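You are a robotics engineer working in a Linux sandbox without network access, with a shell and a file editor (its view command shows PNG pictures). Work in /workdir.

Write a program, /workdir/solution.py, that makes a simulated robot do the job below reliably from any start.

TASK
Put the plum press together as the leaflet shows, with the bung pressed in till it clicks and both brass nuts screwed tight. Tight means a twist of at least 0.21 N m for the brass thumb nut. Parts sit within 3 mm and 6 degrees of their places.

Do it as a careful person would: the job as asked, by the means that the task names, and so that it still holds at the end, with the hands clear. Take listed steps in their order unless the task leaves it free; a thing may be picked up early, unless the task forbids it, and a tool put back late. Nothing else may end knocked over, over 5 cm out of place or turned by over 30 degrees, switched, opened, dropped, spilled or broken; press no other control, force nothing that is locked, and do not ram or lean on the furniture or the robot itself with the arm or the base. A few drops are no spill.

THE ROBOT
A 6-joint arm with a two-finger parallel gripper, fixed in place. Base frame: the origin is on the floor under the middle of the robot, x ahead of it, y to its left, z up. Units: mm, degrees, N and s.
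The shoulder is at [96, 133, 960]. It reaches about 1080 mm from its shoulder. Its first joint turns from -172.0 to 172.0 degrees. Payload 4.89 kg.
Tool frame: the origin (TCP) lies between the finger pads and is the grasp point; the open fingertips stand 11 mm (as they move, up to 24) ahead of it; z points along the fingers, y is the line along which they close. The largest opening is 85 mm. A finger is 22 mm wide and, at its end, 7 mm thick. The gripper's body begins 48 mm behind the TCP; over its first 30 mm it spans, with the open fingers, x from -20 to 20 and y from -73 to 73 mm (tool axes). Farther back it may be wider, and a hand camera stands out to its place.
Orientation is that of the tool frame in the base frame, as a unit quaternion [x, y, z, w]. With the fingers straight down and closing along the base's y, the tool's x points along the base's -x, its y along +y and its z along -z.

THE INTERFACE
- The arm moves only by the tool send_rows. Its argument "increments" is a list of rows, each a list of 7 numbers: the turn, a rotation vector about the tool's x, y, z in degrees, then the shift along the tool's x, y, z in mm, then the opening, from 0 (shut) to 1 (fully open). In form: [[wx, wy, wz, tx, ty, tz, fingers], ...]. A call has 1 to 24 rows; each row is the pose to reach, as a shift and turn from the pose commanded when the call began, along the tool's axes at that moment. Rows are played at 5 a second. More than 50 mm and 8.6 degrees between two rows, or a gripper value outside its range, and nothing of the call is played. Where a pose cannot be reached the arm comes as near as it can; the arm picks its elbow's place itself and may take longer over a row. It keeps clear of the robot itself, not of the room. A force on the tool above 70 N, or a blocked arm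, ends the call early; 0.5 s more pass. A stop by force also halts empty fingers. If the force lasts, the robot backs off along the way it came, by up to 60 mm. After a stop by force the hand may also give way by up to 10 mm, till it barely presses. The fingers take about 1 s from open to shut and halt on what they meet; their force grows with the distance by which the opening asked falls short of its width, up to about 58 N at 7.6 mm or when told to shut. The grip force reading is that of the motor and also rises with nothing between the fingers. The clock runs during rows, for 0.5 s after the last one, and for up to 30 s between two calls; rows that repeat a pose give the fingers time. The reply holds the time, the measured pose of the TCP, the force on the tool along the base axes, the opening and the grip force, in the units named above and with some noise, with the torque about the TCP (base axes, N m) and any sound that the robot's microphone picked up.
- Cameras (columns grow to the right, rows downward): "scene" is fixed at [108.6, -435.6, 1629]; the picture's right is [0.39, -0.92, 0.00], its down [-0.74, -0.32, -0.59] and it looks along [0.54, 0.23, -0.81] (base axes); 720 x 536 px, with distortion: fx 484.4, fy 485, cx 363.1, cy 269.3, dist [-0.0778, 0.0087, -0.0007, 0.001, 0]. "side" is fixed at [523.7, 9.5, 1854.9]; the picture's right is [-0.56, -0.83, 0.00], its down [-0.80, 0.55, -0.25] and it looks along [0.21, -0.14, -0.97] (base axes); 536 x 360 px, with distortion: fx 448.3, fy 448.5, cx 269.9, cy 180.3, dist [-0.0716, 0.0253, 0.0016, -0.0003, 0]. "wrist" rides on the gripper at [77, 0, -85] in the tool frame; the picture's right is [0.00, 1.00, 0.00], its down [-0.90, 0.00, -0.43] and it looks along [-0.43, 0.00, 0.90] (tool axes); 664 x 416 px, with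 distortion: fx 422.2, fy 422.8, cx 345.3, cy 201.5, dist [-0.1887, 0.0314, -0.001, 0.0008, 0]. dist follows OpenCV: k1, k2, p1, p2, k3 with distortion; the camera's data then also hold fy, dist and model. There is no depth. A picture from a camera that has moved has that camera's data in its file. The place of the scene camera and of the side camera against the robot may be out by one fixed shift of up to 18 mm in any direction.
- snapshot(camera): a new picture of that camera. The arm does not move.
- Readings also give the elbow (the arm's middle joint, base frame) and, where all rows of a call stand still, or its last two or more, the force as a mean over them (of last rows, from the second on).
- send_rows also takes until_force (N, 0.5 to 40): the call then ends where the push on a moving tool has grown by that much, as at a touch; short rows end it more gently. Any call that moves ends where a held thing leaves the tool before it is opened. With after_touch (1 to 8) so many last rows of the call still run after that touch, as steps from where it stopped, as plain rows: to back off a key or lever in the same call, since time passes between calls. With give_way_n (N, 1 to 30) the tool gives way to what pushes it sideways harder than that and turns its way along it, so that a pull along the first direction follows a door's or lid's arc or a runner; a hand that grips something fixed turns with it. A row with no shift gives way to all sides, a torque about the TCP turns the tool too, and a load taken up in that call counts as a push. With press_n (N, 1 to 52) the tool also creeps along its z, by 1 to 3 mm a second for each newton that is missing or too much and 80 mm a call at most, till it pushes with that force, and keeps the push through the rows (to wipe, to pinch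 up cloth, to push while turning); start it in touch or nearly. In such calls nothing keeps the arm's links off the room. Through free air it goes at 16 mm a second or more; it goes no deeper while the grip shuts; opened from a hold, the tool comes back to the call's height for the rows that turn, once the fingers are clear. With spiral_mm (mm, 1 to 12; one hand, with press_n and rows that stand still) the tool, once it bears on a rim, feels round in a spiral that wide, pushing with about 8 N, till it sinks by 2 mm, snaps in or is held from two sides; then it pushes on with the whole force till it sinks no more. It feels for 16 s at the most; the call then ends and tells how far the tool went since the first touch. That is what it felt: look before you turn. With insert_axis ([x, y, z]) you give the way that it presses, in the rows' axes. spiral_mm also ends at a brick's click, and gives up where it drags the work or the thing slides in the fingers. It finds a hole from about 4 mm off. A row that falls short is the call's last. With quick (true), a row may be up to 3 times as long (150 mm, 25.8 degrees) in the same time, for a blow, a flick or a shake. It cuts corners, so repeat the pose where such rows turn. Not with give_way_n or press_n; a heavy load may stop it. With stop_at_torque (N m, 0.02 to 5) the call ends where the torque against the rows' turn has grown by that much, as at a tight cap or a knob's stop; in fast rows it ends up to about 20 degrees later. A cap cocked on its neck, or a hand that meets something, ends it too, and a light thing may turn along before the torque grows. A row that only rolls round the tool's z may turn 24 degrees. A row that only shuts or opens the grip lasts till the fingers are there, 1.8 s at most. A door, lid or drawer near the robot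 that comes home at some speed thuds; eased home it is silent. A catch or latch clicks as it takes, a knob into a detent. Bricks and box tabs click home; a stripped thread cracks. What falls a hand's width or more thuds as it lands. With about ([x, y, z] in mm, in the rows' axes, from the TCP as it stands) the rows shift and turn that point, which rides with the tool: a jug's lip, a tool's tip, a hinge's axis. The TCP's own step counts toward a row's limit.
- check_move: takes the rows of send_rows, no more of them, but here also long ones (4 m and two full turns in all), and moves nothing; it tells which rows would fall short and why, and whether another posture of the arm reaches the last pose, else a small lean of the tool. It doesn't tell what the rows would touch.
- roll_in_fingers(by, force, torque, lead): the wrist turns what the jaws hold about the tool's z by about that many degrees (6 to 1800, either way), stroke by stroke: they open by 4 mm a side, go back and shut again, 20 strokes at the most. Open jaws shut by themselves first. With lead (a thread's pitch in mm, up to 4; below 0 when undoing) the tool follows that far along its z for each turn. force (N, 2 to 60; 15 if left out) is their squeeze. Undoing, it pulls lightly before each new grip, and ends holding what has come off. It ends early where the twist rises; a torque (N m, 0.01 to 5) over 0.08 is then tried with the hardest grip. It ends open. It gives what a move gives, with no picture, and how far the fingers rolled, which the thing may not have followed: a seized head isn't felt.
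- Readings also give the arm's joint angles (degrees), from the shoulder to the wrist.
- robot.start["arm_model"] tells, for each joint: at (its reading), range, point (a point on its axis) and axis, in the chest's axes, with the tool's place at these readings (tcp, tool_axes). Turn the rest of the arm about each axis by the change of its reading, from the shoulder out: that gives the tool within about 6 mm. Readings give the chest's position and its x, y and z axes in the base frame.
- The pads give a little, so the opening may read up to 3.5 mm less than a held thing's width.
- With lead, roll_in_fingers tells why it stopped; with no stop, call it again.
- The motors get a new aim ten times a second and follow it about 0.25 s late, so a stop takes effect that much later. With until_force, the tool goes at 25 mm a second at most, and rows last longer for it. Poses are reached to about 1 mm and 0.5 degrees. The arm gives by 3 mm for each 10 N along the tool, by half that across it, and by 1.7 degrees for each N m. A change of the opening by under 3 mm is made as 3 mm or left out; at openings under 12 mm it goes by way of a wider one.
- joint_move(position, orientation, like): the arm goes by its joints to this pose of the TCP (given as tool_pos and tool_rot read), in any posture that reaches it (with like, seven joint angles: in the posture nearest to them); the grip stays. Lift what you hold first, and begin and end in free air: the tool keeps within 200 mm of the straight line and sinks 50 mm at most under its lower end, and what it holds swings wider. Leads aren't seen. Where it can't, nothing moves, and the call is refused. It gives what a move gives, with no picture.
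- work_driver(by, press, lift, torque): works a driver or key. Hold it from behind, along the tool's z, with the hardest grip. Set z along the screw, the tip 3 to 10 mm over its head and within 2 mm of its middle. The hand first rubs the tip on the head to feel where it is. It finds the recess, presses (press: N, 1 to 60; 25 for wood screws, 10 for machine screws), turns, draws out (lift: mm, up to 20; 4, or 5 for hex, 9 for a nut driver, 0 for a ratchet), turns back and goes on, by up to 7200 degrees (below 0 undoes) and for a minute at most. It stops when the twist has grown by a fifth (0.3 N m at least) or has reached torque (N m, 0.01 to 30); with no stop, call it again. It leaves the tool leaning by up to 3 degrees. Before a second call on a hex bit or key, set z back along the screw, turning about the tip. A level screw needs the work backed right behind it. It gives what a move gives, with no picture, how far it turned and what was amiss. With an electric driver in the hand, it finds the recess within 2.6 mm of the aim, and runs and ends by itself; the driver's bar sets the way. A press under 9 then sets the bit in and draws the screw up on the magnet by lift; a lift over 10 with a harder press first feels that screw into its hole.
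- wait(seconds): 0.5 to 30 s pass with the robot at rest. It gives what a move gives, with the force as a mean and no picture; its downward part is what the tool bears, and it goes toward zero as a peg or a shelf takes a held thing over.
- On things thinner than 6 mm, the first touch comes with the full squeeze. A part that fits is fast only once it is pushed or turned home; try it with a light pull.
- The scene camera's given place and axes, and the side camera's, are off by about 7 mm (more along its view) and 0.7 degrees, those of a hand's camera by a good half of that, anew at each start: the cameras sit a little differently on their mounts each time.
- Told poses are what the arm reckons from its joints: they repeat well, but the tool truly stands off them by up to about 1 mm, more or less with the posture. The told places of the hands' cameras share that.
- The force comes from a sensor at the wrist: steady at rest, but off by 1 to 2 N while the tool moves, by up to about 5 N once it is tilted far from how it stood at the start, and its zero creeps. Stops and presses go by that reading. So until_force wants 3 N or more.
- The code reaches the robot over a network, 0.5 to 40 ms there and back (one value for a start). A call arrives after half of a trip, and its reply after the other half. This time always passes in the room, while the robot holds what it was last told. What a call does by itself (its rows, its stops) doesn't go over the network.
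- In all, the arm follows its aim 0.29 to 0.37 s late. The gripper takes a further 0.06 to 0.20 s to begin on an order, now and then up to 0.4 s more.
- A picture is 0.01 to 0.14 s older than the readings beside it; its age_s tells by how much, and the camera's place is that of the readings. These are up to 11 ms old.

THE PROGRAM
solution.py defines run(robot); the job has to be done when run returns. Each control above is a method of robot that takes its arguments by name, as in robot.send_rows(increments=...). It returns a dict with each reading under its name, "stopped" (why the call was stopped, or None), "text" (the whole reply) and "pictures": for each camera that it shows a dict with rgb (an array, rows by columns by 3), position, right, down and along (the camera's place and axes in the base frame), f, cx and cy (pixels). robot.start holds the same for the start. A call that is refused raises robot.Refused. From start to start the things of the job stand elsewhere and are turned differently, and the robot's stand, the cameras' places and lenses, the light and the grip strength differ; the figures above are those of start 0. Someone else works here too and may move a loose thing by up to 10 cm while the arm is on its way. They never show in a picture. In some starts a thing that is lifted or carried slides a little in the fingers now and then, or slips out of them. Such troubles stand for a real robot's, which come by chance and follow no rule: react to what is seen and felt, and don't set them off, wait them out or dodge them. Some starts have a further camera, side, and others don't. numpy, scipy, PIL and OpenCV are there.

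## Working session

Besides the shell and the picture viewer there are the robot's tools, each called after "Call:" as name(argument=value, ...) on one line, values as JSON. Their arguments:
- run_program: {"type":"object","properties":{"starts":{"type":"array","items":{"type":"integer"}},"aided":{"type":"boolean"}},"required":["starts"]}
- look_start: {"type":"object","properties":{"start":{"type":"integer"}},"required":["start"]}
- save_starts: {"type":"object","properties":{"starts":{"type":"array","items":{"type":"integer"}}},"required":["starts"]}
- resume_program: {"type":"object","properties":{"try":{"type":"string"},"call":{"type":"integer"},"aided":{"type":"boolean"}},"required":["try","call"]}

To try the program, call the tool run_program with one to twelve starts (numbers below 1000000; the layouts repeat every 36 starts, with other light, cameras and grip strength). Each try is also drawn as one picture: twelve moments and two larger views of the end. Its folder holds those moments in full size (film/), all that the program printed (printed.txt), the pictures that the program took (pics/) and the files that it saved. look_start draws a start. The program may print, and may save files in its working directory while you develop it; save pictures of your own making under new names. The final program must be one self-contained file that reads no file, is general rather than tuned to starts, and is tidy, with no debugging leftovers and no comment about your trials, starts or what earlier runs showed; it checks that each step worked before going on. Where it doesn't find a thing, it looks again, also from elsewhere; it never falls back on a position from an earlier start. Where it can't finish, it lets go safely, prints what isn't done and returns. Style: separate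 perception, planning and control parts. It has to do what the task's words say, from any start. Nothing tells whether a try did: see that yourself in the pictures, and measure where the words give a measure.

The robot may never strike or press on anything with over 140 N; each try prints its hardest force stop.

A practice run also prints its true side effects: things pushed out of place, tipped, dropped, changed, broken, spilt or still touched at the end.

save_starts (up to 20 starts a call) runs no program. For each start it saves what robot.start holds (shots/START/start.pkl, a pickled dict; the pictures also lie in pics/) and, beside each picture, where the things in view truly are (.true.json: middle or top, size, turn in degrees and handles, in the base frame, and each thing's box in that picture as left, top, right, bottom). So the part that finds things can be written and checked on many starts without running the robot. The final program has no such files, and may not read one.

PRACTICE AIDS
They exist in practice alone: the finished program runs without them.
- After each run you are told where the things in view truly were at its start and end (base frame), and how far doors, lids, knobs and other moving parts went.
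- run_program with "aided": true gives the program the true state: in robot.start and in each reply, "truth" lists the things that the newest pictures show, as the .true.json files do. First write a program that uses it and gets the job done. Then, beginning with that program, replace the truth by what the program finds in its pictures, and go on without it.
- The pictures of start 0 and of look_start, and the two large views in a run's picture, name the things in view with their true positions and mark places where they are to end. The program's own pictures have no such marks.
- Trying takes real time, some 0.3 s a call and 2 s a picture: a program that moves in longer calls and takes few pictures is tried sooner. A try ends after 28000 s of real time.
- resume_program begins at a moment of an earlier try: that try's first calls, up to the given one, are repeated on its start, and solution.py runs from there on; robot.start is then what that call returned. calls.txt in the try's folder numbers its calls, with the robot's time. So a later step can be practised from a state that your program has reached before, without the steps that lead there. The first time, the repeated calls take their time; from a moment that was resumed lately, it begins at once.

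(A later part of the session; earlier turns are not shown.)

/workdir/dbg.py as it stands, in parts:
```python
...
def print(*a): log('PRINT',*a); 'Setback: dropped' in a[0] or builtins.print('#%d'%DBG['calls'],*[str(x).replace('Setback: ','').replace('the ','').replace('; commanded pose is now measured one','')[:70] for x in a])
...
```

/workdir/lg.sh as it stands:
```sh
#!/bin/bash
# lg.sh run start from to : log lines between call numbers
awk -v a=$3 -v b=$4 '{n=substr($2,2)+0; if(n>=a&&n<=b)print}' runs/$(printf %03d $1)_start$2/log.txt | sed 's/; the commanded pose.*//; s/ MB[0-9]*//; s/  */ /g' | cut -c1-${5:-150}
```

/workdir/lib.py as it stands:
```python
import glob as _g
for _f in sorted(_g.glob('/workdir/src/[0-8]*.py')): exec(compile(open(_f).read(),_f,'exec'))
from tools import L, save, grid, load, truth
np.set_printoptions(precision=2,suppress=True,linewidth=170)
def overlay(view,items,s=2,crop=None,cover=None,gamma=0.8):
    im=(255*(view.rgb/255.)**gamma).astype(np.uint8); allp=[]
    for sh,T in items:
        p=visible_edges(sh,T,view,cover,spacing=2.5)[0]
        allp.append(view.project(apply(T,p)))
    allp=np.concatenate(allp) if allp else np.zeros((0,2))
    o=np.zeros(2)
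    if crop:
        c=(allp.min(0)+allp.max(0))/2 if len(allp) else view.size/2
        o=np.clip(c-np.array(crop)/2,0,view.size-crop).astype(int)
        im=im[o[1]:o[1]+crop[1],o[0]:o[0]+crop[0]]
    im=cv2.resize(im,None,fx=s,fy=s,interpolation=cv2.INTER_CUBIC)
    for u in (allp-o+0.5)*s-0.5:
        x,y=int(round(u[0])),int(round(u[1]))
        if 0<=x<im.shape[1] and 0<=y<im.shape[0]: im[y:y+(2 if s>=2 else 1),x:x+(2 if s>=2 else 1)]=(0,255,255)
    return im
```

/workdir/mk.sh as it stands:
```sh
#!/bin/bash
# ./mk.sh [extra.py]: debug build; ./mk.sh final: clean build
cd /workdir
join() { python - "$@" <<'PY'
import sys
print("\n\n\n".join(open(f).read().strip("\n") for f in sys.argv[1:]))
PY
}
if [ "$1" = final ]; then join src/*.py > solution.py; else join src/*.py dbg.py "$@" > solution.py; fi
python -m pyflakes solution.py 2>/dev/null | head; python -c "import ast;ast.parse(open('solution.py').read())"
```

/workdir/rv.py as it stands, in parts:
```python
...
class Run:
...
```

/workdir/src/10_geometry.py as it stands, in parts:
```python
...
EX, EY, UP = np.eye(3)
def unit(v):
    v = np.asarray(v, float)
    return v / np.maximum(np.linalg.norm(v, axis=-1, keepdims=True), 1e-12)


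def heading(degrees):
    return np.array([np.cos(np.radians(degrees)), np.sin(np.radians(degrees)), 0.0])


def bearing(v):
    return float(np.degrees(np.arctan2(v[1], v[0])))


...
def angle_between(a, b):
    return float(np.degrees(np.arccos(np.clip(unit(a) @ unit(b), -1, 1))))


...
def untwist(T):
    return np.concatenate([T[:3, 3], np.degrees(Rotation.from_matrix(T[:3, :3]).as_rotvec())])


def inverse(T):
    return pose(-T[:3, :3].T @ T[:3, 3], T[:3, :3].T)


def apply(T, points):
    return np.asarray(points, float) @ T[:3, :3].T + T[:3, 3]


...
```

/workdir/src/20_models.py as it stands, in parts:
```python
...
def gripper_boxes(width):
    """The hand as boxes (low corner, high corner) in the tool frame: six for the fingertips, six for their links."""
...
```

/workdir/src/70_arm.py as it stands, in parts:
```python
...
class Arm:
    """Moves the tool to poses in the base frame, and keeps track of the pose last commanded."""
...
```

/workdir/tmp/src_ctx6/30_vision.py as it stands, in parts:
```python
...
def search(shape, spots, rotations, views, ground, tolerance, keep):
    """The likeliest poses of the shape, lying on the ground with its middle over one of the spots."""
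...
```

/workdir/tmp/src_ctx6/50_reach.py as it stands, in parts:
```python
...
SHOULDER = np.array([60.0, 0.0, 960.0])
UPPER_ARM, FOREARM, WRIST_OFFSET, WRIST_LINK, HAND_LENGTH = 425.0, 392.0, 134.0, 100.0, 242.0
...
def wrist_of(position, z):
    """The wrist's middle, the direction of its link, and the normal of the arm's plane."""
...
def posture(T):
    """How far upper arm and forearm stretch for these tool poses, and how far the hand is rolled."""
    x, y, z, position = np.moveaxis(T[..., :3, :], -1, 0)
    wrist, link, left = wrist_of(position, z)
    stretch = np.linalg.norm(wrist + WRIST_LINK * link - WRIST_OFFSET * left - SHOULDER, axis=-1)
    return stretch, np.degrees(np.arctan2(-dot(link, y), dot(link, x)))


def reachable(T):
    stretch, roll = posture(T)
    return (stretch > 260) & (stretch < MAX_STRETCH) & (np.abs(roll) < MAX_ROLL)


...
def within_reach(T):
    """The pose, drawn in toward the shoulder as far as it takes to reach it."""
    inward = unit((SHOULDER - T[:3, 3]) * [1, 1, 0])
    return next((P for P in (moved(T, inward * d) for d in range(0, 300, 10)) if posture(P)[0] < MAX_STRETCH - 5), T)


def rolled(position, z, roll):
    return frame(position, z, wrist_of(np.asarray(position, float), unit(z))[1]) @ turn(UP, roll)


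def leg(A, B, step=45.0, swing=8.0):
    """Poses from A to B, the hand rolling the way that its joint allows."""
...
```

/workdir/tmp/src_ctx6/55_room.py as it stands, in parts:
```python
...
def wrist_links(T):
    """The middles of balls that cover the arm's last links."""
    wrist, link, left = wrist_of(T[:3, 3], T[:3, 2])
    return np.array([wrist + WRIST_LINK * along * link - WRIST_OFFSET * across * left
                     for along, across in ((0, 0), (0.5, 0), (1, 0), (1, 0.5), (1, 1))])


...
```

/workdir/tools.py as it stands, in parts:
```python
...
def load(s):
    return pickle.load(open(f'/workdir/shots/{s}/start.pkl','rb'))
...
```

Call:
resume_program(try="024_start13", call=392)

```text
start 13: the program ran to its end; ended at 811 s after 9 calls; force stops 0; side effects: none; picture: runs/026_start13/film.png
truly, at the start (base frame, mm): plum press pan middle [612.0, -219.0, 823.0], turned -138.0 degrees; press stave middle [750.0, -28.0, 786.0], turned -135.0 degrees; press stave middle [711.0, -67.0, 786.0], turned -135.0 degrees; press stave middle [785.0, -64.0, 786.0], turned -135.0 degrees; press stave middle [746.0, -103.0, 786.0], turned -135.0 degrees; press stave middle [820.0, -99.0, 786.0], turned -135.0 degrees; press stave middle [781.0, -138.0, 786.0], turned -135.0 degrees; press stave middle [856.0, -134.0, 786.0], turned -135.0 degrees; press stave middle [817.0, -173.0, 786.0], turned -135.0 degrees; press stave middle [891.0, -170.0, 786.0], turned -135.0 degrees; press stave middle [852.0, -209.0, 786.0], turned -135.0 degrees; press hoop middle [962.0, -56.0, 764.0], turned 138.0 degrees; press piston middle [832.0, 88.0, 797.0], turned -48.0 degrees; press yoke middle [474.0, -502.0, 812.0], turned -135.0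 degrees; press handle middle [497.0, -398.0, 764.0], turned -131.0 degrees; brass thumb nut middle [349.0, -342.0, 748.0], turned 151.0 degrees
truly, at the end (base frame, mm): plum press pan middle [612.0, -219.0, 823.0], turned -138.0 degrees; press stave middle [667.0, -214.0, 800.0], turned 114.0 degrees; press stave middle [673.0, -140.0, 762.0], turned -179.0 degrees; press stave middle [670.0, -243.0, 800.0], turned 78.0 degrees; press stave middle [620.0, -186.0, 800.0], turned -174.0 degrees; press stave middle [629.0, -280.0, 800.0], turned -174.0 degrees; press stave middle [656.0, -268.0, 800.0], turned -138.0 degrees; press stave middle [601.0, -273.0, 800.0], turned 150.0 degrees; press stave middle [593.0, -198.0, 800.0], turned -138.0 degrees; press stave middle [581.0, -252.0, 800.0], turned 114.0 degrees; press stave middle [579.0, -223.0, 800.0], turned 79.0 degrees; press hoop middle [962.0, -56.0, 764.0], turned 138.0 degrees; press piston middle [832.0, 88.0, 797.0], turned -48.0 degrees; press yoke middle [474.0, -502.0, 812.0], turned -135.0 degrees; press handle middle [497.0, -398.0, 764.0], turned -131.0 degrees; brass thumb nut middle [349.0, -342.0, 748.0], turned 151.0 degrees
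[0, 0, 0, 0, 0, 0, 0.15] every row is in reach ['stopped', 'text', 'every row is in reach', 'pictures']
[0, 0, 0, 0, 0, 0, 0.5] every row is in reach ['stopped', 'text', 'every row is in reach', 'pictures']
[0, 0, 0, 0, 0, 0, 0.7] every row is in reach ['stopped', 'text', 'every row is in reach', 'pictures']
[0, 0, 0, 0, 0, 0, 1.0] every row is in reach ['stopped', 'text', 'every row is in reach', 'pictures']
[0, 0, 0, 0, 0, -40, 1.0] every row is in reach ['stopped', 'text', 'every row is in reach', 'pictures']
[0, 10, 0, 0, 0, 0, 1.0] would fall short: row 1 (row 1: the arm would meet the robot's body; short by 0.0 mm and 3.0 degrees; no clear posture reaches the last pose from here; it does with the tool turned by [0.0, -4.0, 14.0] degrees about the base axes) ['stopped', 'text', 'would fall short', 'pictures']
[0, -10, 0, 0, 0, 0, 1.0] every row is in reach ['stopped', 'text', 'every row is in reach', 'pictures']
[0, 0, 40, 0, 0, 0, 1.0] every row is in reach ['stopped', 'text', 'every row is in reach', 'pictures']
[0, 0, -40, 0, 0, 0, 1.0] every row is in reach ['stopped', 'text', 'every row is in reach', 'pictures']
```

```bash
cd /workdir; ./mk.sh
```

```text
(no output)
```

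```bash
cd /workdir; cat > tmp/x.py <<'E'
def run(robot):
    arm=Arm(robot); rng=np.random.default_rng(0); out=[]
    while len(out)<1200:
        p=np.array([rng.uniform(250,1080),rng.uniform(-650,250),rng.choice([rng.uniform(760,850),rng.uniform(850,1200)])])
        lean=np.radians(rng.uniform(15,72)); z=heading(rng.uniform(0,360) if rng.random()<0.5 else bearing(p-SHOULDER)-90+rng.normal()*40)*np.sin(lean)-UP*np.cos(lean)
        T=rolled(p,z,rng.uniform(-165,165))
        if not reachable(T): continue
        mid=rolled(np.array([*p[:2],max(p[2],1000)]),-UP,posture(T)[1]/2)
        poses=[mid if reachable(mid) else within_reach(mid)]; poses+=leg(poses[0],T,200,30)
        rows=[[*map(float,s[3:]),*map(float,s[:3]),1.0] for s in (untwist(inverse(arm.aim)@P) for P in poses)]
        try: text=robot.check_move(increments=rows)['text']
        except robot.Refused as e: text='refused %s'%e
        out.append((T,len(rows),text))
    pickle.dump(out,open('map.pkl','wb'))
E
./mk.sh tmp/x.py
```

```text
(no output)
```

Call:
run_program(starts=[13])

```text
start 13: the program ran to its end; ended at 37 s after 1200 calls; force stops 0; side effects: none; picture: runs/027_start13/film.png
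truly, at the start (base frame, mm): plum press pan middle [612.0, -219.0, 823.0], turned -138.0 degrees; press stave middle [750.0, -28.0, 786.0], turned -135.0 degrees; press stave middle [711.0, -67.0, 786.0], turned -135.0 degrees; press stave middle [785.0, -64.0, 786.0], turned -135.0 degrees; press stave middle [746.0, -103.0, 786.0], turned -135.0 degrees; press stave middle [820.0, -99.0, 786.0], turned -135.0 degrees; press stave middle [781.0, -138.0, 786.0], turned -135.0 degrees; press stave middle [856.0, -134.0, 786.0], turned -135.0 degrees; press stave middle [817.0, -173.0, 786.0], turned -135.0 degrees; press stave middle [891.0, -170.0, 786.0], turned -135.0 degrees; press stave middle [852.0, -209.0, 786.0], turned -135.0 degrees; press hoop middle [962.0, -56.0, 764.0], turned 138.0 degrees; press piston middle [832.0, 88.0, 797.0], turned -48.0 degrees; press yoke middle [474.0, -502.0, 812.0], turned -135.0 degrees; press handle middle [497.0, -398.0, 764.0], turned -131.0 degrees; brass thumb nut middle [349.0, -342.0, 748.0], turned 151.0 degrees
truly, at the end (base frame, mm): plum press pan middle [612.0, -219.0, 823.0], turned -138.0 degrees; press stave middle [750.0, -28.0, 786.0], turned -135.0 degrees; press stave middle [711.0, -67.0, 786.0], turned -135.0 degrees; press stave middle [785.0, -64.0, 786.0], turned -135.0 degrees; press stave middle [746.0, -103.0, 786.0], turned -135.0 degrees; press stave middle [820.0, -99.0, 786.0], turned -135.0 degrees; press stave middle [781.0, -138.0, 786.0], turned -135.0 degrees; press stave middle [856.0, -134.0, 786.0], turned -135.0 degrees; press stave middle [817.0, -173.0, 786.0], turned -135.0 degrees; press stave middle [891.0, -170.0, 786.0], turned -135.0 degrees; press stave middle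 [852.0, -209.0, 786.0], turned -135.0 degrees; press hoop middle [962.0, -56.0, 764.0], turned 138.0 degrees; press piston middle [832.0, 88.0, 797.0], turned -48.0 degrees; press yoke middle [474.0, -502.0, 812.0], turned -135.0 degrees; press handle middle [497.0, -398.0, 764.0], turned -131.0 degrees; brass thumb nut middle [349.0, -342.0, 748.0], turned 151.0 degrees
```

```bash
cd /workdir; ./mk.sh; export OMP_NUM_THREADS=1; d=$(ls -d runs/*_start13 | tail -1); cp $d/map.pkl tmp/; python - <<'E'
import sys; sys.path.insert(0,'/workdir')
from rv import *
import re,collections
D=pickle.load(open('/workdir/tmp/map.pkl','rb'))
c=collections.Counter(re.sub(r'[-\d.]+','N',t)[:140] for T,n,t in D)
for k,v in c.most_common(12): print(v,k)
E
```

```text
1116 every row is in reach
35 would fall short: row N (row N: joint N at its end (N is at the shoulder); short by N mm and N degrees; another posture of the arm reaches t
21 would fall short: row N, N (row N: joint N at its end (N is at the shoulder); short by N mm and N degrees; another posture of the arm reache
19 would fall short: row N (row N: the arm would meet the robot's body; short by N mm and N degrees; no clear posture reaches the last pose fro
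6 would fall short: row N, N, N (row N: joint N at its end (N is at the shoulder); short by N mm and N degrees; another posture of the arm rea
2 would fall short: row N (row N: the arm would meet the robot's body; short by N mm and N degrees; another posture of the arm reaches the las
1 would fall short: row N, N, N, N, N (row N: joint N at its end (N is at the shoulder); short by N mm and N degrees; another posture of the a
```

```bash
cd /workdir; export OMP_NUM_THREADS=1; cat > tmp/t6.py <<'E'
import sys; sys.path.insert(0,'/workdir')
from rv import *
import re,collections
D=pickle.load(open('/workdir/tmp/map.pkl','rb'))
def arm(T):
    wrist,link,left=wrist_of(T[:3,3],T[:3,2]); w1=wrist+WRIST_LINK*link-WRIST_OFFSET*left
    d=w1-SHOULDER; L=np.linalg.norm(d); a=(UPPER_ARM**2-FOREARM**2+L*L)/(2*L); n=unit(np.cross(unit(d),left))
    el=SHOULDER+a*unit(d)+np.sqrt(UPPER_ARM**2-a*a)*n
    q5=np.degrees(np.arccos(T[:3,2]@left)); q4=np.degrees(np.arctan2(np.cross(unit(el-w1),link)@left,unit(el-w1)@link))
    return el,w1,left,q5,q4,L
def dist(T,w=85):
    el,w1,left,*_=arm(T); pts=apply(inverse(T),[w1+(el-w1)*s for s in np.linspace(0,1,20)]); b=gripper_boxes(w)
    o=np.maximum(np.maximum(b[:,0]-pts[:,None],pts[:,None]-b[:,1]),0); o=np.delete(o,[-3],axis=1); return np.sqrt((o*o).sum(-1).min())
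T=Run(24,13).meta[389]['tool']; print(arm(T),dist(T,13),dist(T,85))
rows=[]
for T,n,t in D:
    el,w1,left,q5,q4,L=arm(T); k='body' if 'body' in t else 'joint'+re.search(r'joint (\d)',t).group(1) if 'joint' in t else 'ok'
    rows.append((k,q5,q4,posture(T)[1],L,dist(T),*T[:3,3],angle_between(T[:3,2],-UP),t[17:120]))
print(collections.Counter(r[0] for r in rows))
for r in sorted(r for r in rows if r[0]=='body'): print(r[0],np.round(r[1:10]),r[10][-45:-20])
for r in sorted(r for r in rows if r[0][0]=='j')[::5]: print(r[0],np.round(r[1:10]),r[10][:75])
print('ok, least dist',np.round(sorted(r[5] for r in rows if r[0]=='ok')[:40]))
print('ok q4',np.round(np.percentile([r[2]%360 for r in rows if r[0]=='ok'],[0,0.5,2,50,98,99.5,100])))
E
python tmp/t6.py
```

```text
(array([ 371.92,  -10.82, 1248.46]), array([567.33, -17.61, 908.71]), array([0.03, 1.  , 0.  ]), np.float64(154.06360176021172), np.float64(-64.13461679612494), np.float64(510.22120672618877)) 57.70862794551106 51.748458997279876
Counter({'ok': 1116, 'joint6': 57, 'body': 21, 'joint3': 6})
body [  24.  -30.  -67.  344.  222.  276. -454.  824.   72.] by 11.0 mm and 5.0 degree
body [  47. -162. -116.  277.  200.  563. -193.  819.   67.] by 6.0 mm and 4.0 degrees
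body [  53. -142. -110.  292.  196.  441. -391.  761.   54.] by 9.0 mm and 3.0 degrees
body [ 122.   -7. -147.  359.  107.  261.  110.  780.   66.] by 20.0 mm and 187.0 degr
body [ 145.  -45.   40.  272.   62.  300.  114. 1169.   63.] by 0.0 mm and 15.0 degree
body [ 148.  -18.   71.  608.   58.  574. -370.  761.   62.] by 4.0 mm and 1.0 degrees
body [ 149.  -42.   54.  365.   58.  364. -298. 1052.   59.] by 0.0 mm and 3.0 degrees
body [ 150.  -73.   77.  602.   54.  623. -491.  873.   64.] by 9.0 mm and 5.0 degrees
body [152. -39. -93. 327.  57. 429. -94. 891.  63.] by 3.0 mm and 3.0 degrees
body [ 152.  -96. -104.  554.   52.  745. -114.  810.   67.] by 11.0 mm and 4.0 degree
body [ 152.  -50. -117.  767.   53.  697. -650. 1044.   68.] by 9.0 mm and 8.0 degrees
body [ 153.  -49.   64.  420.   52.  570.    4. 1018.   63.] by 0.0 mm and 7.0 degrees
body [ 154.  -34.   84.  704.   52.  673. -512.  780.   64.] by 23.0 mm and 7.0 degree
body [154. -15.  61. 376.  51. 446.  16. 918.  69.] by 12.0 mm and 12.0 degre
body [ 154. -124.   76.  266.   48.  309. -331.  887.   69.] by 6.0 mm and 5.0 degrees
body [ 154.    8.   55.  539.   50.  494. -239. 1133.   67.] by 0.0 mm and 8.0 degrees
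body [ 155. -110.   65.  334.   49.  496.  121.  788.   67.] by 19.0 mm and 6.0 degree
body [ 156.   19.   80.  499.   45.  335. -320. 1136.   71.] by 0.0 mm and 11.0 degree
body [ 156.  -72. -134.  282.   45.  397. -120.  784.   67.] by 38.0 mm and 26.0 degre
body [ 159.  -44. -127.  632.   42.  437. -645.  955.   69.] by 10.0 mm and 19.0 degre
body [ 161.  -20.  -83.  725.   46.  870. -110. 1058.   71.] by 0.0 mm and 6.0 degrees
joint3 [  44.  -55.  147.  804.  212.  889. -630.  963.   62.]  row 5 (row 5: joint 3 at its end (1 is at the shoulder); short by 43.0 mm 
joint3 [ 148.   23.  151.  806.   61.  636. -610.  980.   60.]  row 4 (row 4: joint 3 at its end (1 is at the shoulder); short by 4.0 mm a
joint6 [  44.  -28.  121.  435.  210.  416. -416. 1078.   46.]  row 4, 5 (row 4: joint 6 at its end (1 is at the shoulder); short by 1.0 m
joint6 [  57.   25.   82.  336.  189.  318. -132. 1045.   42.]  row 5 (row 5: joint 6 at its end (1 is at the shoulder); short by 2.0 mm a
joint6 [  66.  -24.  124.  583.  188.  502. -497.  836.   26.]  row 4 (row 4: joint 6 at its end (1 is at the shoulder); short by 9.0 mm a
joint6 [  76.  -14.  144.  331.  173.  313. -155.  788.   48.]  row 4, 5 (row 4: joint 6 at its end (1 is at the shoulder); short by 10.0 
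joint6 [  95.  -13.  165.  610.  138.  631. -227.  792.   23.]  row 4 (row 4: joint 6 at its end (1 is at the shoulder); short by 5.0 mm a
joint6 [  99.   12.  164.  606.  131.  474. -265. 1125.   16.]  row 3, 4 (row 3: joint 6 at its end (1 is at the shoulder); short by 2.0 m
joint6 [ 103.  -13.  155.  716.  129.  761. -278. 1187.   22.]  row 4 (row 4: joint 6 at its end (1 is at the shoulder); short by 2.0 mm a
joint6 [ 113.   -6.  148.  659.  110.  518. -480. 1073.   23.]  row 4 (row 4: joint 6 at its end (1 is at the shoulder); short by 3.0 mm a
joint6 [ 121.  -81.  145.  498.   96.  660. -326. 1075.   55.]  row 5 (row 5: joint 6 at its end (1 is at the shoulder); short by 2.0 mm a
joint6 [ 130.    8.  150.  561.   82.  256. -411. 1154.   41.]  row 3, 4 (row 3: joint 6 at its end (1 is at the shoulder); short by 1.0 m
joint6 [ 145.  -77.  135.  561.   64.  529. -533.  837.   59.]  row 5 (row 5: joint 6 at its end (1 is at the shoulder); short by 4.0 mm a
ok, least dist [13. 15. 16. 17. 17. 17. 17. 18. 18. 19. 19. 21. 21. 22. 25. 25. 25. 26. 27. 28. 29. 31. 32. 32. 32. 33. 33. 33. 34. 34. 35. 35. 35. 36. 36. 37. 37. 38. 38. 39.]
ok q4 [  0.   1.   3. 294. 357. 359. 360.]
```

```bash
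cd /workdir; export OMP_NUM_THREADS=1; cat >> tmp/t6.py <<'E'
print('---')
R=[]
for (T,n,t),r in zip(D,rows):
    w=wrist_links(T)[[0,2,4]]; R.append((r[0],r[1],r[2],r[4],r[5],w,T[:3,3]))
for r in R:
    if r[0]=='body' and r[1]<145: print(np.round(r[1:5]),np.round(r[5]).tolist(),np.round(r[6]))
print('ok, near base')
for r in sorted((r for r in R if r[0]=='ok'),key=lambda r:np.linalg.norm(r[5][:,:2],axis=1).min())[:12]: print(np.round(r[1:5]),np.round(r[5]).tolist())
print('ok, small dist')
for r in sorted((r for r in R if r[0]=='ok'),key=lambda r:r[4])[:60:5]: print(np.round(r[1:5]))
print('q5<138 dist',np.round(sorted(r[4] for r in R if r[1]<138)[:12]), 'L',np.round(sorted(r[3] for r in R if r[0]=='ok')[:30]))
E
python tmp/t6.py | sed -n '/^---/,$p'; ./lg.sh 24 2 925 936 170;  ./lg.sh 24 2 285 300 170; ./lg.sh 24 2 355 368 170
```

```text
---
[  47. -162.  277.  200.] [[342.0, -166.0, 914.0], [311.0, -122.0, 830.0], [201.0, -200.0, 830.0]] [ 563. -193.  819.]
[ 24. -30. 344. 222.] [[47.0, -441.0, 901.0], [72.0, -369.0, 965.0], [-54.0, -324.0, 965.0]] [ 276. -454.  824.]
[122.  -7. 359. 107.] [[359.0, 308.0, 879.0], [316.0, 285.0, 967.0], [378.0, 167.0, 967.0]] [261. 110. 780.]
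[  53. -142.  292.  196.] [[270.0, -298.0, 905.0], [252.0, -226.0, 838.0], [122.0, -257.0, 838.0]] [ 441. -391.  761.]
ok, near base
[104. -11. 348. 105.] [[171.0, 96.0, 1364.0], [97.0, 131.0, 1307.0], [40.0, 10.0, 1307.0]]
[103. -25. 285. 128.] [[205.0, 45.0, 1310.0], [151.0, 98.0, 1245.0], [57.0, 3.0, 1245.0]]
[ 70.  22. 300. 174.] [[238.0, -57.0, 1236.0], [195.0, 30.0, 1258.0], [74.0, -29.0, 1258.0]]
[110.  16. 459. 119.] [[286.0, 117.0, 1404.0], [186.0, 125.0, 1404.0], [176.0, -9.0, 1404.0]]
[113.  -1. 356. 112.] [[314.0, 75.0, 1292.0], [217.0, 99.0, 1292.0], [185.0, -31.0, 1292.0]]
[103.   2. 332. 130.] [[329.0, -64.0, 1243.0], [256.0, 3.0, 1259.0], [166.0, -96.0, 1259.0]]
[104.  24. 446. 106.] [[321.0, 60.0, 1365.0], [227.0, 89.0, 1386.0], [188.0, -39.0, 1386.0]]
[105.  16. 392. 103.] [[331.0, 28.0, 1305.0], [242.0, 67.0, 1326.0], [188.0, -56.0, 1326.0]]
[ 44.  -6. 275. 209.] [[325.0, 69.0, 1176.0], [230.0, 94.0, 1196.0], [196.0, -36.0, 1196.0]]
[119. -57. 280. 102.] [[315.0, 39.0, 1263.0], [244.0, 69.0, 1200.0], [193.0, -55.0, 1200.0]]
[119.  10. 466. 104.] [[354.0, -81.0, 1392.0], [279.0, -15.0, 1392.0], [190.0, -115.0, 1392.0]]
[149.   9. 395.  19.] [[343.0, 99.0, 1300.0], [245.0, 112.0, 1316.0], [228.0, -21.0, 1316.0]]
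ok, small dist
[162. -51. 519.  13.]
[ 152. -126.  383.   17.]
[149.   9. 395.  19.]
[146. -11. 648.  25.]
[142.  -4. 544.  29.]
[141. -52. 328.  33.]
[ 143. -146.  377.   35.]
[138. -36. 741.  37.]
[139.   2. 754.  39.]
[135. -73. 298.  41.]
[137. -77. 417.  44.]
[136.  46. 718.  45.]
q5<138 dist [37. 40. 41. 41. 41. 42. 42. 44. 44. 45. 46. 46.] L [262. 263. 265. 266. 266. 268. 269. 269. 270. 270. 271. 273. 275. 277. 278. 278. 279. 280. 280. 281. 281. 282. 284. 285. 285. 287. 287. 287. 288. 289.]
2073.5 #932 tighten 285 False z 921.2 zero 0.03 Q [0.05, 0.19, 0.22, 0.15, 0.15, 0.06, 0.04, -0.06, -0.1, 0.18, 0.2, 0.24, 0.34, 0.36, 0.46]
2074.8 #934 PRINT Setback: a move was refused: row 1 steps farther than a row can; nothing moved.
 732.5 #285 cand bung v 281,283,285 (0.16 n213 537.7 -312.0 768.3 y88 t97) (0.13 n220 534.7 -315.8 768.7 y-131 t104) (0.12 n227 538.1 -315.8 764.0 y61 t79) 2.8s
 744.6 #291 cand bung v 287,289,291 (0.21 n209 484.1 -376.2 762.7 y-143 t81) (0.15 n213 470.2 -388.8 763.7 y45 t81) (0.14 n234 487.0 -369.4 767.3 y59 t100) 1.6s
 754.7 #296 PRINT A view is left out: the arm fell short of its goal.
 757.3 #299 PRINT A view is left out: the arm fell short of its goal.
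 900.3 #356 check rack v 352,354,356 0.54 n1109 [ 0.4 -2.2 -0. 0. -0. 0.4]
 900.3 #356 check tray v 352,354,356 0.69 n132 [ 3.6 -5.7 0. 0. -0. -0.3]
 900.3 #356 cand bung v 350,352,354,356 (0.08 n90 673.5 -146.0 774.0 y-47 t76) (0.08 n72 1040.0 -0.8 774.1 y36 t162) (0.06 n103 770.6 -196.9 780.3 y94 t91) 12.7s
 922.7 #361 PRINT A view is left out: the arm fell short of its goal.
 937.0 #366 PRINT A view is left out: a move was refused: row 16 steps farther than a row can; nothing moved.
 937.0 #366 check rack v 358,363 0.70 n81 [-3.1 2.1 -0. 0. -0. 0.2]
 937.0 #366 check tray v 358,363 0.47 n825 [-0.3 -0.4 -0. -0. -0. 0.1]
 937.0 #366 cand bung v 358,363 (0.40 n54 410.2 -329.8 764.0 y-67 t89) (0.28 n51 411.6 -330.5 765.4 y-120 t74) (0.28 n51 402.1 -340.2 765.3 y0 t36) 10.9s
```

```bash
cd /workdir; ./lg.sh 24 17 257 372 150 | grep -v "check stave v [0-9]*,\|check rack\|check tray\|pan v" | head -40;  ./lg.sh 24 17 455 475 150 | grep -v "check stave v [0-9]*,\|pan v"; ./lg.sh 24 17 645 666 150 | grep -v "check stave v [0-9]*,\|pan v"
```

```text
 518.2 #257 grip w 0.0 F [0.5 0.9 0.5]
 518.2 #257 PRINT DROP stave [ 807. -135. 926.] r236
 518.2 #257 PRINT Setback: dropped.
 530.0 #264 cand stave v 260,262,264 (0.37 n250 741.1 -166.1 762.1 y45 t90) (0.36 n248 749.6 -174.4 762.0 y45 t90) (0.36 n244 760.0 -185.0 762.0 y45 t
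 544.2 #270 PLAN stave [ 771. -196. 762.] t90 final [ 771. -323. 801.] w8 lean 59/36 acc 0.1/0.9 3s
 555.7 #274 check stave v 274 0.37 n137 [ 0.8 1.1 0. -0. 0. 0.1]
 560.8 #277 grip w 0.0 F [ 2.4 -3.2 0.7]
 563.0 #279 PRINT Setback: the fingers missed the stave.
 576.0 #286 cand stave v 282,284,286 (0.41 n287 756.5 -182.7 762.0 y45 t90) (0.40 n291 750.1 -176.3 762.0 y45 t90) (0.38 n292 738.5 -164.7 761.9 y45 t
 576.0 #286 PLAN stave [ 787. -213. 762.] t90 final [ 771. -323. 801.] w8 lean 62/36 acc 0.2/0.9 3s
 595.3 #290 check stave v 290 0.66 n137 [-0.6 -0.2 -0.1 0. 0. 0. ]
 600.2 #293 grip w 0.0 F [ 3.2 -3.7 0.4]
 602.4 #295 PRINT Setback: the fingers missed the stave.
 614.6 #302 cand stave v 298,300,302 (0.38 n286 757.4 -183.7 761.6 y45 t90) (0.38 n291 748.1 -174.5 761.8 y45 t90) (0.36 n282 765.6 -191.6 761.1 y46 t
 614.6 #302 PLAN stave [ 788. -214. 762.] t90 rest [ 817. -173. 786.] w8 lean 54/48 acc 0.0/0.0 3s
 627.9 #305 check stave v 305 0.32 n85 [-0. 0.3 -0. -0. -0. 1.2]
 632.8 #308 grip w 0.0 F [ 2.5 -3.2 0.2]
 635.0 #310 PRINT Setback: the fingers missed the stave.
 647.6 #317 cand stave v 313,315,317 (0.35 n269 763.8 -190.6 759.1 y45 t90) (0.35 n277 770.6 -197.4 759.2 y45 t90) (0.34 n282 755.6 -182.4 759.1 y45 t
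 647.6 #317 PLAN stave [ 794. -221. 759.] t90 rest [ 817. -173. 786.] w8 lean 53/60 acc 0.2/0.0 4s
 666.2 #321 check stave v 321 0.55 n105 [-1.7 -0.6 0. 0. -0. -0.3]
 671.1 #324 grip w 0.0 F [ 2. -3.4 0.9]
 673.3 #326 PRINT Setback: the fingers missed the stave.
 684.2 #334 cand stave v 330,332,334 (0.37 n296 757.5 -188.3 761.1 y45 t90) (0.37 n294 765.9 -196.7 761.2 y46 t90) (0.33 n199 762.6 -183.4 753.5 y44 t
 684.2 #334 PLAN stave [ 788. -218. 761.] t90 final [ 771. -323. 801.] w8 lean 58/42 acc 0.0/0.0 4s
 697.7 #337 check stave v 337 0.73 n138 [ 1. 2.5 0. -0. 0. -0. ]
 702.9 #340 grip w 0.0 F [ 2.5 -3.5 0.1]
 705.0 #342 PRINT Setback: the fingers missed the stave.
 716.9 #349 cand stave v 345,347,349 (0.39 n288 757.7 -184.0 761.5 y45 t90) (0.38 n292 750.7 -177.1 761.7 y45 t90) (0.38 n283 765.4 -191.7 761.5 y45 t
 716.9 #349 PLAN stave [ 788. -214. 762.] t90 rest [ 817. -173. 786.] w8 lean 53/48 acc 0.0/0.0 7s
 733.7 #352 check stave v 352 0.34 n81 [-0.9 -1.2 -0. 0. -0.1 -1.1]
 738.6 #355 grip w 0.0 F [ 2.5 -3.2 0. ]
 740.8 #357 PRINT Setback: the fingers missed the stave.
 753.2 #364 cand stave v 360,362,364 (0.34 n295 747.1 -189.7 771.3 y47 t91) (0.34 n287 751.7 -184.5 763.7 y45 t90) (0.34 n292 755.1 -197.4 771.2 y47 t
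 769.3 #372 cand stave v 366,368,370,372 (0.57 n188 742.7 -224.6 744.0 y46 t90) (0.50 n187 803.6 -284.5 745.4 y-134 t90) (0.55 n106 669.4 -413.8 851.0
1005.2 #457 grip w 8.0 F [1. 0.5 0.7]
1010.7 #460 held stave v 460 0.73 n69 [ 0.4 -0.2 -0.3 -0.1 -0.1 -0.4] w8.0
1015.7 #463 held stave v 463 0.65 n44 [ 0.1 0. -0.1 -0.1 -0.1 0.2] w8.0
1019.2 #465 touch [ 0.1 -0. 3. ] F [0.9 1.1 0.7]
1022.0 #468 check stave v 468 0.75 n67 [-0.2 0.2 0.3 0.6 -0.3 -0.3]
1022.0 #468 PLAN stave [ 781. -137. 786.] t0 final [ 772. -323. 801.] w8 lean 6/6 acc 0.0/0.0 1s
1025.7 #470 check stave v 470 0.33 n91 [-1.7 -0.5 -0. -0.1 -0.1 1.6]
1028.7 #472 touch [-0.7 -1.2 20.5] F [0.7 0.2 1.5]
1029.6 #473 PRINT Setback: the fingers missed the stave.
1516.2 #645 cand stave v 641,643,645 (0.40 n226 633.8 -498.6 793.0 y-6 t98) (0.39 n217 627.5 -506.1 791.6 y-8 t97) (0.37 n230 641.6 -489.4 794.3 y-6 t
1516.2 #645 PLAN stave none 17s
1516.2 #645 DRAG stave [ 607. -531. 787.] (array([ 68., -18., 0.]), 17) 0s
1544.2 #646 grip w 0.0 F [0.9 0.7 0.3]
1566.5 #657 cand stave v 653,655,657 (0.37 n299 592.0 -550.4 807.7 y142 t90) (0.36 n303 583.5 -560.7 807.4 y141 t90) (0.36 n297 635.0 -497.9 793.4 y-3
1566.5 #657 PLAN stave [ 619. -517. 807.] t90 rest [ 817. -173. 786.] w8 lean 40/60 acc 0.0/0.0 35s
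1601.8 #660 check stave v 660 0.34 n156 [-1.1 -2.4 -0. 0. -0. -0.1]
1606.7 #663 grip w 0.0 F [0.1 0.9 0.9]
1608.9 #665 PRINT Setback: the fingers missed the stave.
```

```bash
cd /workdir; export OMP_NUM_THREADS=1; python rv.py 24 17 282 284 286 641 643 645 -k stave -c 440,300 -g 3
```

```text
(no output)
```

View /workdir/tmp/a.png

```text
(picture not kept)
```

```bash
cd /workdir; ./lg.sh 24 17 473 660 130 | grep "cand stave\|PLAN\|PRINT" | head -20; ./lg.sh 24 17 665 790 130 | grep "cand stave\|PLAN\|PRINT" | head -12
```

```text
1029.6 #473 PRINT Setback: the fingers missed the stave.
1039.2 #480 cand stave v 476,478,480 (0.62 n159 781.7 -138.1 744.5 y-135 t7) (0.42 n203 780.9 -137.4 753.5 y-135 t7) (0.35 n234 78
1039.2 #480 PLAN stave [ 778. -134. 787.] t7 final [ 772. -323. 801.] w8 lean 9/6 acc 0.0/0.0 1s
1074.4 #498 PLAN hoop [1100. -135. 759.] t10 final [ 746. -363. 838.] w17 lean 32/42 acc 0.0/0.0 2s
1094.7 #507 PRINT DROP hoop [ 746. -363. 898.] r0
1094.7 #507 PRINT Setback: dropped.
1106.3 #514 PLAN hoop [ 750. -358. 837.] t0 rest [ 851. -155. 764.] w17 lean 0/0 acc 0.0/0.0 3s
1183.4 #557 cand stave v 553,555,557 (0.28 n134 748.7 -410.4 757.5 y3 t4) (0.19 n196 748.3 -409.7 769.1 y3 t4) (0.12 n219 726.7 -4
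1200.3 #565 cand stave v 559,561,563,565 (0.66 n69 625.9 -513.8 768.0 y-39 t90) (0.59 n74 619.1 -522.2 768.1 y-39 t90) (0.45 n154 
1243.9 #572 cand stave v 567,569,572 (0.41 n294 580.8 -564.9 806.0 y140 t90) (0.40 n290 570.2 -578.0 805.7 y141 t90) (0.39 n292 63
1264.2 #578 PLAN stave none 9s
1293.5 #590 cand stave v 586,588,590 (0.42 n276 637.1 -492.8 791.9 y-39 t90) (0.42 n258 628.9 -502.9 791.9 y-38 t90) (0.40 n278 64
1293.5 #590 PLAN stave none 16s
1339.5 #601 cand stave v 597,599,601 (0.42 n290 637.2 -492.5 791.4 y-39 t90) (0.42 n280 630.2 -501.1 791.5 y-39 t90) (0.41 n293 64
1339.5 #601 PLAN stave none 16s
1383.9 #612 cand stave v 608,610,612 (0.36 n296 641.6 -490.7 794.3 y-39 t90) (0.35 n296 635.9 -496.7 793.5 y-39 t90) (0.34 n294 62
1383.9 #612 PLAN stave none 15s
1425.2 #623 cand stave v 619,621,623 (0.35 n295 635.0 -498.7 793.9 y-39 t90) (0.34 n296 642.5 -489.5 793.8 y-39 t90) (0.32 n172 64
1425.2 #623 PLAN stave none 19s
1475.6 #634 cand stave v 630,632,634 (0.36 n296 633.2 -501.3 794.1 y-39 t90) (0.36 n298 638.4 -494.9 794.2 y-39 t90) (0.35 n281 62
1608.9 #665 PRINT Setback: the fingers missed the stave.
1620.3 #673 cand stave v 669,671,673 (0.41 n183 647.4 -494.9 766.8 y-38 t90) (0.40 n180 640.4 -503.6 766.9 y-38 t90) (0.38 n194 65
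1620.3 #673 PLAN stave none 16s
1670.9 #686 cand stave v 681,683,686 (0.45 n313 641.6 -487.2 791.5 y-39 t90) (0.44 n313 633.9 -496.7 791.6 y-39 t90) (0.40 n312 64
1670.9 #686 PLAN stave none 13s
1716.0 #699 cand stave v 694,696,699 (0.44 n281 633.0 -497.1 791.4 y-38 t90) (0.43 n282 641.0 -487.2 791.3 y-39 t90) (0.37 n309 63
1716.0 #699 PLAN stave none 13s
1755.9 #710 cand stave v 706,708,710 (0.41 n285 635.8 -493.2 791.2 y-39 t90) (0.40 n273 629.1 -501.3 791.2 y-39 t90) (0.39 n288 64
1755.9 #710 PLAN stave none 15s
1797.2 #721 cand stave v 717,719,721 (0.42 n280 632.5 -497.6 791.2 y-39 t90) (0.41 n268 627.2 -504.2 791.2 y-39 t90) (0.40 n284 64
1797.2 #721 PLAN stave none 15s
1847.2 #733 cand stave v 729,731,733 (0.38 n293 638.3 -493.9 793.8 y-39 t90) (0.37 n295 643.7 -487.2 793.7 y-39 t90) (0.35 n293 63
```

```bash
cd /workdir; ./lg.sh 24 12 185 262 130 | grep "cand stave\|PLAN\|PRINT\|DRAG\|touch\|press" | head -22; echo; ./lg.sh 24 18 60 146 150 | grep -v "pan v\|cand" | head -48
```

```text
 471.9 #185 PRINT DROP stave [873. 41. 875.] r278
 471.9 #185 PRINT Setback: dropped.
 482.0 #192 cand stave v 188,190,192 (0.59 n300 850.6 104.7 759.3 y26 t90) (0.52 n302 886.7 28.2 761.4 y-154 t90) (0.41 n293 854.8
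 497.6 #198 PLAN stave [869. 66. 759.] t90 rest [858. 73. 760.] w22 lean 2/0 acc 0.3/0.0 3s
 540.1 #223 cand stave v 219,221,223 (0.58 n305 879.6 109.9 759.4 y-30 t90) (0.58 n305 837.0 36.3 759.2 y150 t90) (0.36 n259 873.6
 540.1 #223 PLAN stave none 1s
 540.1 #223 DRAG stave [858. 73. 759.] (array([13., 22., 0.]), 0) 0s
 556.3 #226 touch [-0.4 0.1 3.4] F [-1. 0.4 1.5]
 557.9 #227 press 8.0 [855.1 74.9 787.2] F [-2.6 0.2 8.1] w 0.0
 575.2 #238 cand stave v 233,235,238 (0.50 n303 891.9 130.2 759.3 y-30 t90) (0.47 n304 848.9 56.5 761.9 y150 t90) (0.38 n302 896.3
 575.2 #238 PLAN stave [871. 93. 759.] t90 rest [858. 73. 760.] w22 lean 4/0 acc 0.9/0.0 7s
 607.6 #252 touch [0.4 0.2 2.3] F [-0.1 0.4 0.3]
 621.1 #261 cand stave v 257,259,261 (0.58 n303 880.3 109.3 758.8 y-30 t90) (0.48 n260 838.0 36.4 759.8 y150 t90) (0.39 n297 838.2
 621.1 #261 PLAN stave none 1s
 621.1 #261 DRAG stave [859. 72. 759.] (array([13., 22., 0.]), 0) 0s

 200.4 #78 check rack v 74,76,78 0.63 n721 [-0.3 -0.6 -0. 0. -0. -0.1]
 200.4 #78 check tray v 74,76,78 0.47 n902 [-0.2 -0.4 -0. -0. 0. 0. ]
 212.6 #84 PLAN bung [ 281. -533. 749.] t94 final [ 779. -301. 773.] w16 lean 64/30 acc 0.9/0.8 2s
 222.8 #88 PRINT Setback: the arm fell short of its goal.
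 234.4 #95 PLAN bung [ 281. -533. 748.] t94 final [ 779. -301. 773.] w16 lean 54/40 acc 0.4/0.7 2s
 247.4 #99 check bung v 99 0.68 n82 [ 1. -0.3 0.1 -0. -0. -0.2]
 252.5 #102 grip w 14.9 F [ 1.1 0.2 -0.6]
 263.5 #106 held bung v 106 0.58 n52 [ 0.7 -0.1 0.1 0.1 -0.1 0.1] w14.9
 266.2 #109 held bung v 109 0.63 n52 [ 0.4 0. -0.5 -0. 0.1 0. ] w15.5
 269.0 #111 touch [ 0.1 -0.2 11.3] F [0.4 1.3 2.7]
 270.6 #112 press 10 [ 767.1 -289.1 801.5] F [-0.5 3.4 8.9] w 15.5
 272.2 #113 press 20 [ 766.9 -288.9 798.8] F [-2.6 4.4 19.7] w 15.5
 273.8 #114 press 26 [ 767.1 -288.9 798.1] F [-3.4 2.3 25.3] w 15.5
 275.4 #115 press 32 [ 767.7 -289.5 797.1] F [-1.3 1.6 32.6] w 15.5
 277.0 #116 press 38 [ 768. -289.9 796.5] F [-1.4 1.7 36.6] w 15.5
 278.6 #117 press 45 [ 767.9 -289.9 794.6] F [ 0.3 -0.4 43.4] w 15.5
 280.2 #118 press 52 [ 768.8 -289.3 792.4] F [-0.9 0.6 50.7] w 15.5
 284.7 #121 PRINT Setback: the bung did not click.
 284.7 #121 PLAN bung [ 779. -301. 790.] t0 final [ 780. -301. 773.] w15 lean 40/40 acc 0.0/0.5 1s
 286.4 #123 held bung v 123 0.55 n54 [-1.1 -0. -1.2 0.1 -0.4 -0.1] w15.5
 310.0 #132 held bung v 132 0.58 n54 [-0. 0. -0.2 -0. 0.4 0. ] w15.5
 312.7 #134 touch [ 0.1 0.1 11.3] F [0.4 0.6 1. ]
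 314.3 #135 press 10 [ 773.5 -292.5 800.7] F [0.1 0.4 9.2] w 15.5
 315.9 #136 press 20 [ 774.1 -293.7 796.3] F [ 3.3 -3.6 11.7] w 15.5
 317.5 #137 press 26 [ 773.9 -293.6 795.5] F [-0.3 -0.8 26. ] w 15.5
 319.1 #138 press 32 [ 773.7 -293.4 794.9] F [-1.1 -0.6 31.4] w 15.5
 320.7 #139 press 38 [ 773.6 -293.2 794.3] F [-2.5 0. 38.4] w 15.5
 322.4 #140 press 45 [ 773.7 -293. 793.2] F [-2.9 0.3 44.8] w 15.5
 324.0 #141 press 52 [ 773.9 -292.5 792.7] F [-2.9 2.2 51.3] w 15.5
 326.2 #143 PRINT Setback: the bung did not click.
 326.2 #143 PLAN bung [ 785. -305. 789.] t1 rest [ 477. -476. 765.] w15 lean 39/54 acc 0.0/0.4 4s
 336.2 #146 held bung v 146 0.68 n55 [-0.2 0. -1. 0. 1.1 -0.1] w15.5
```

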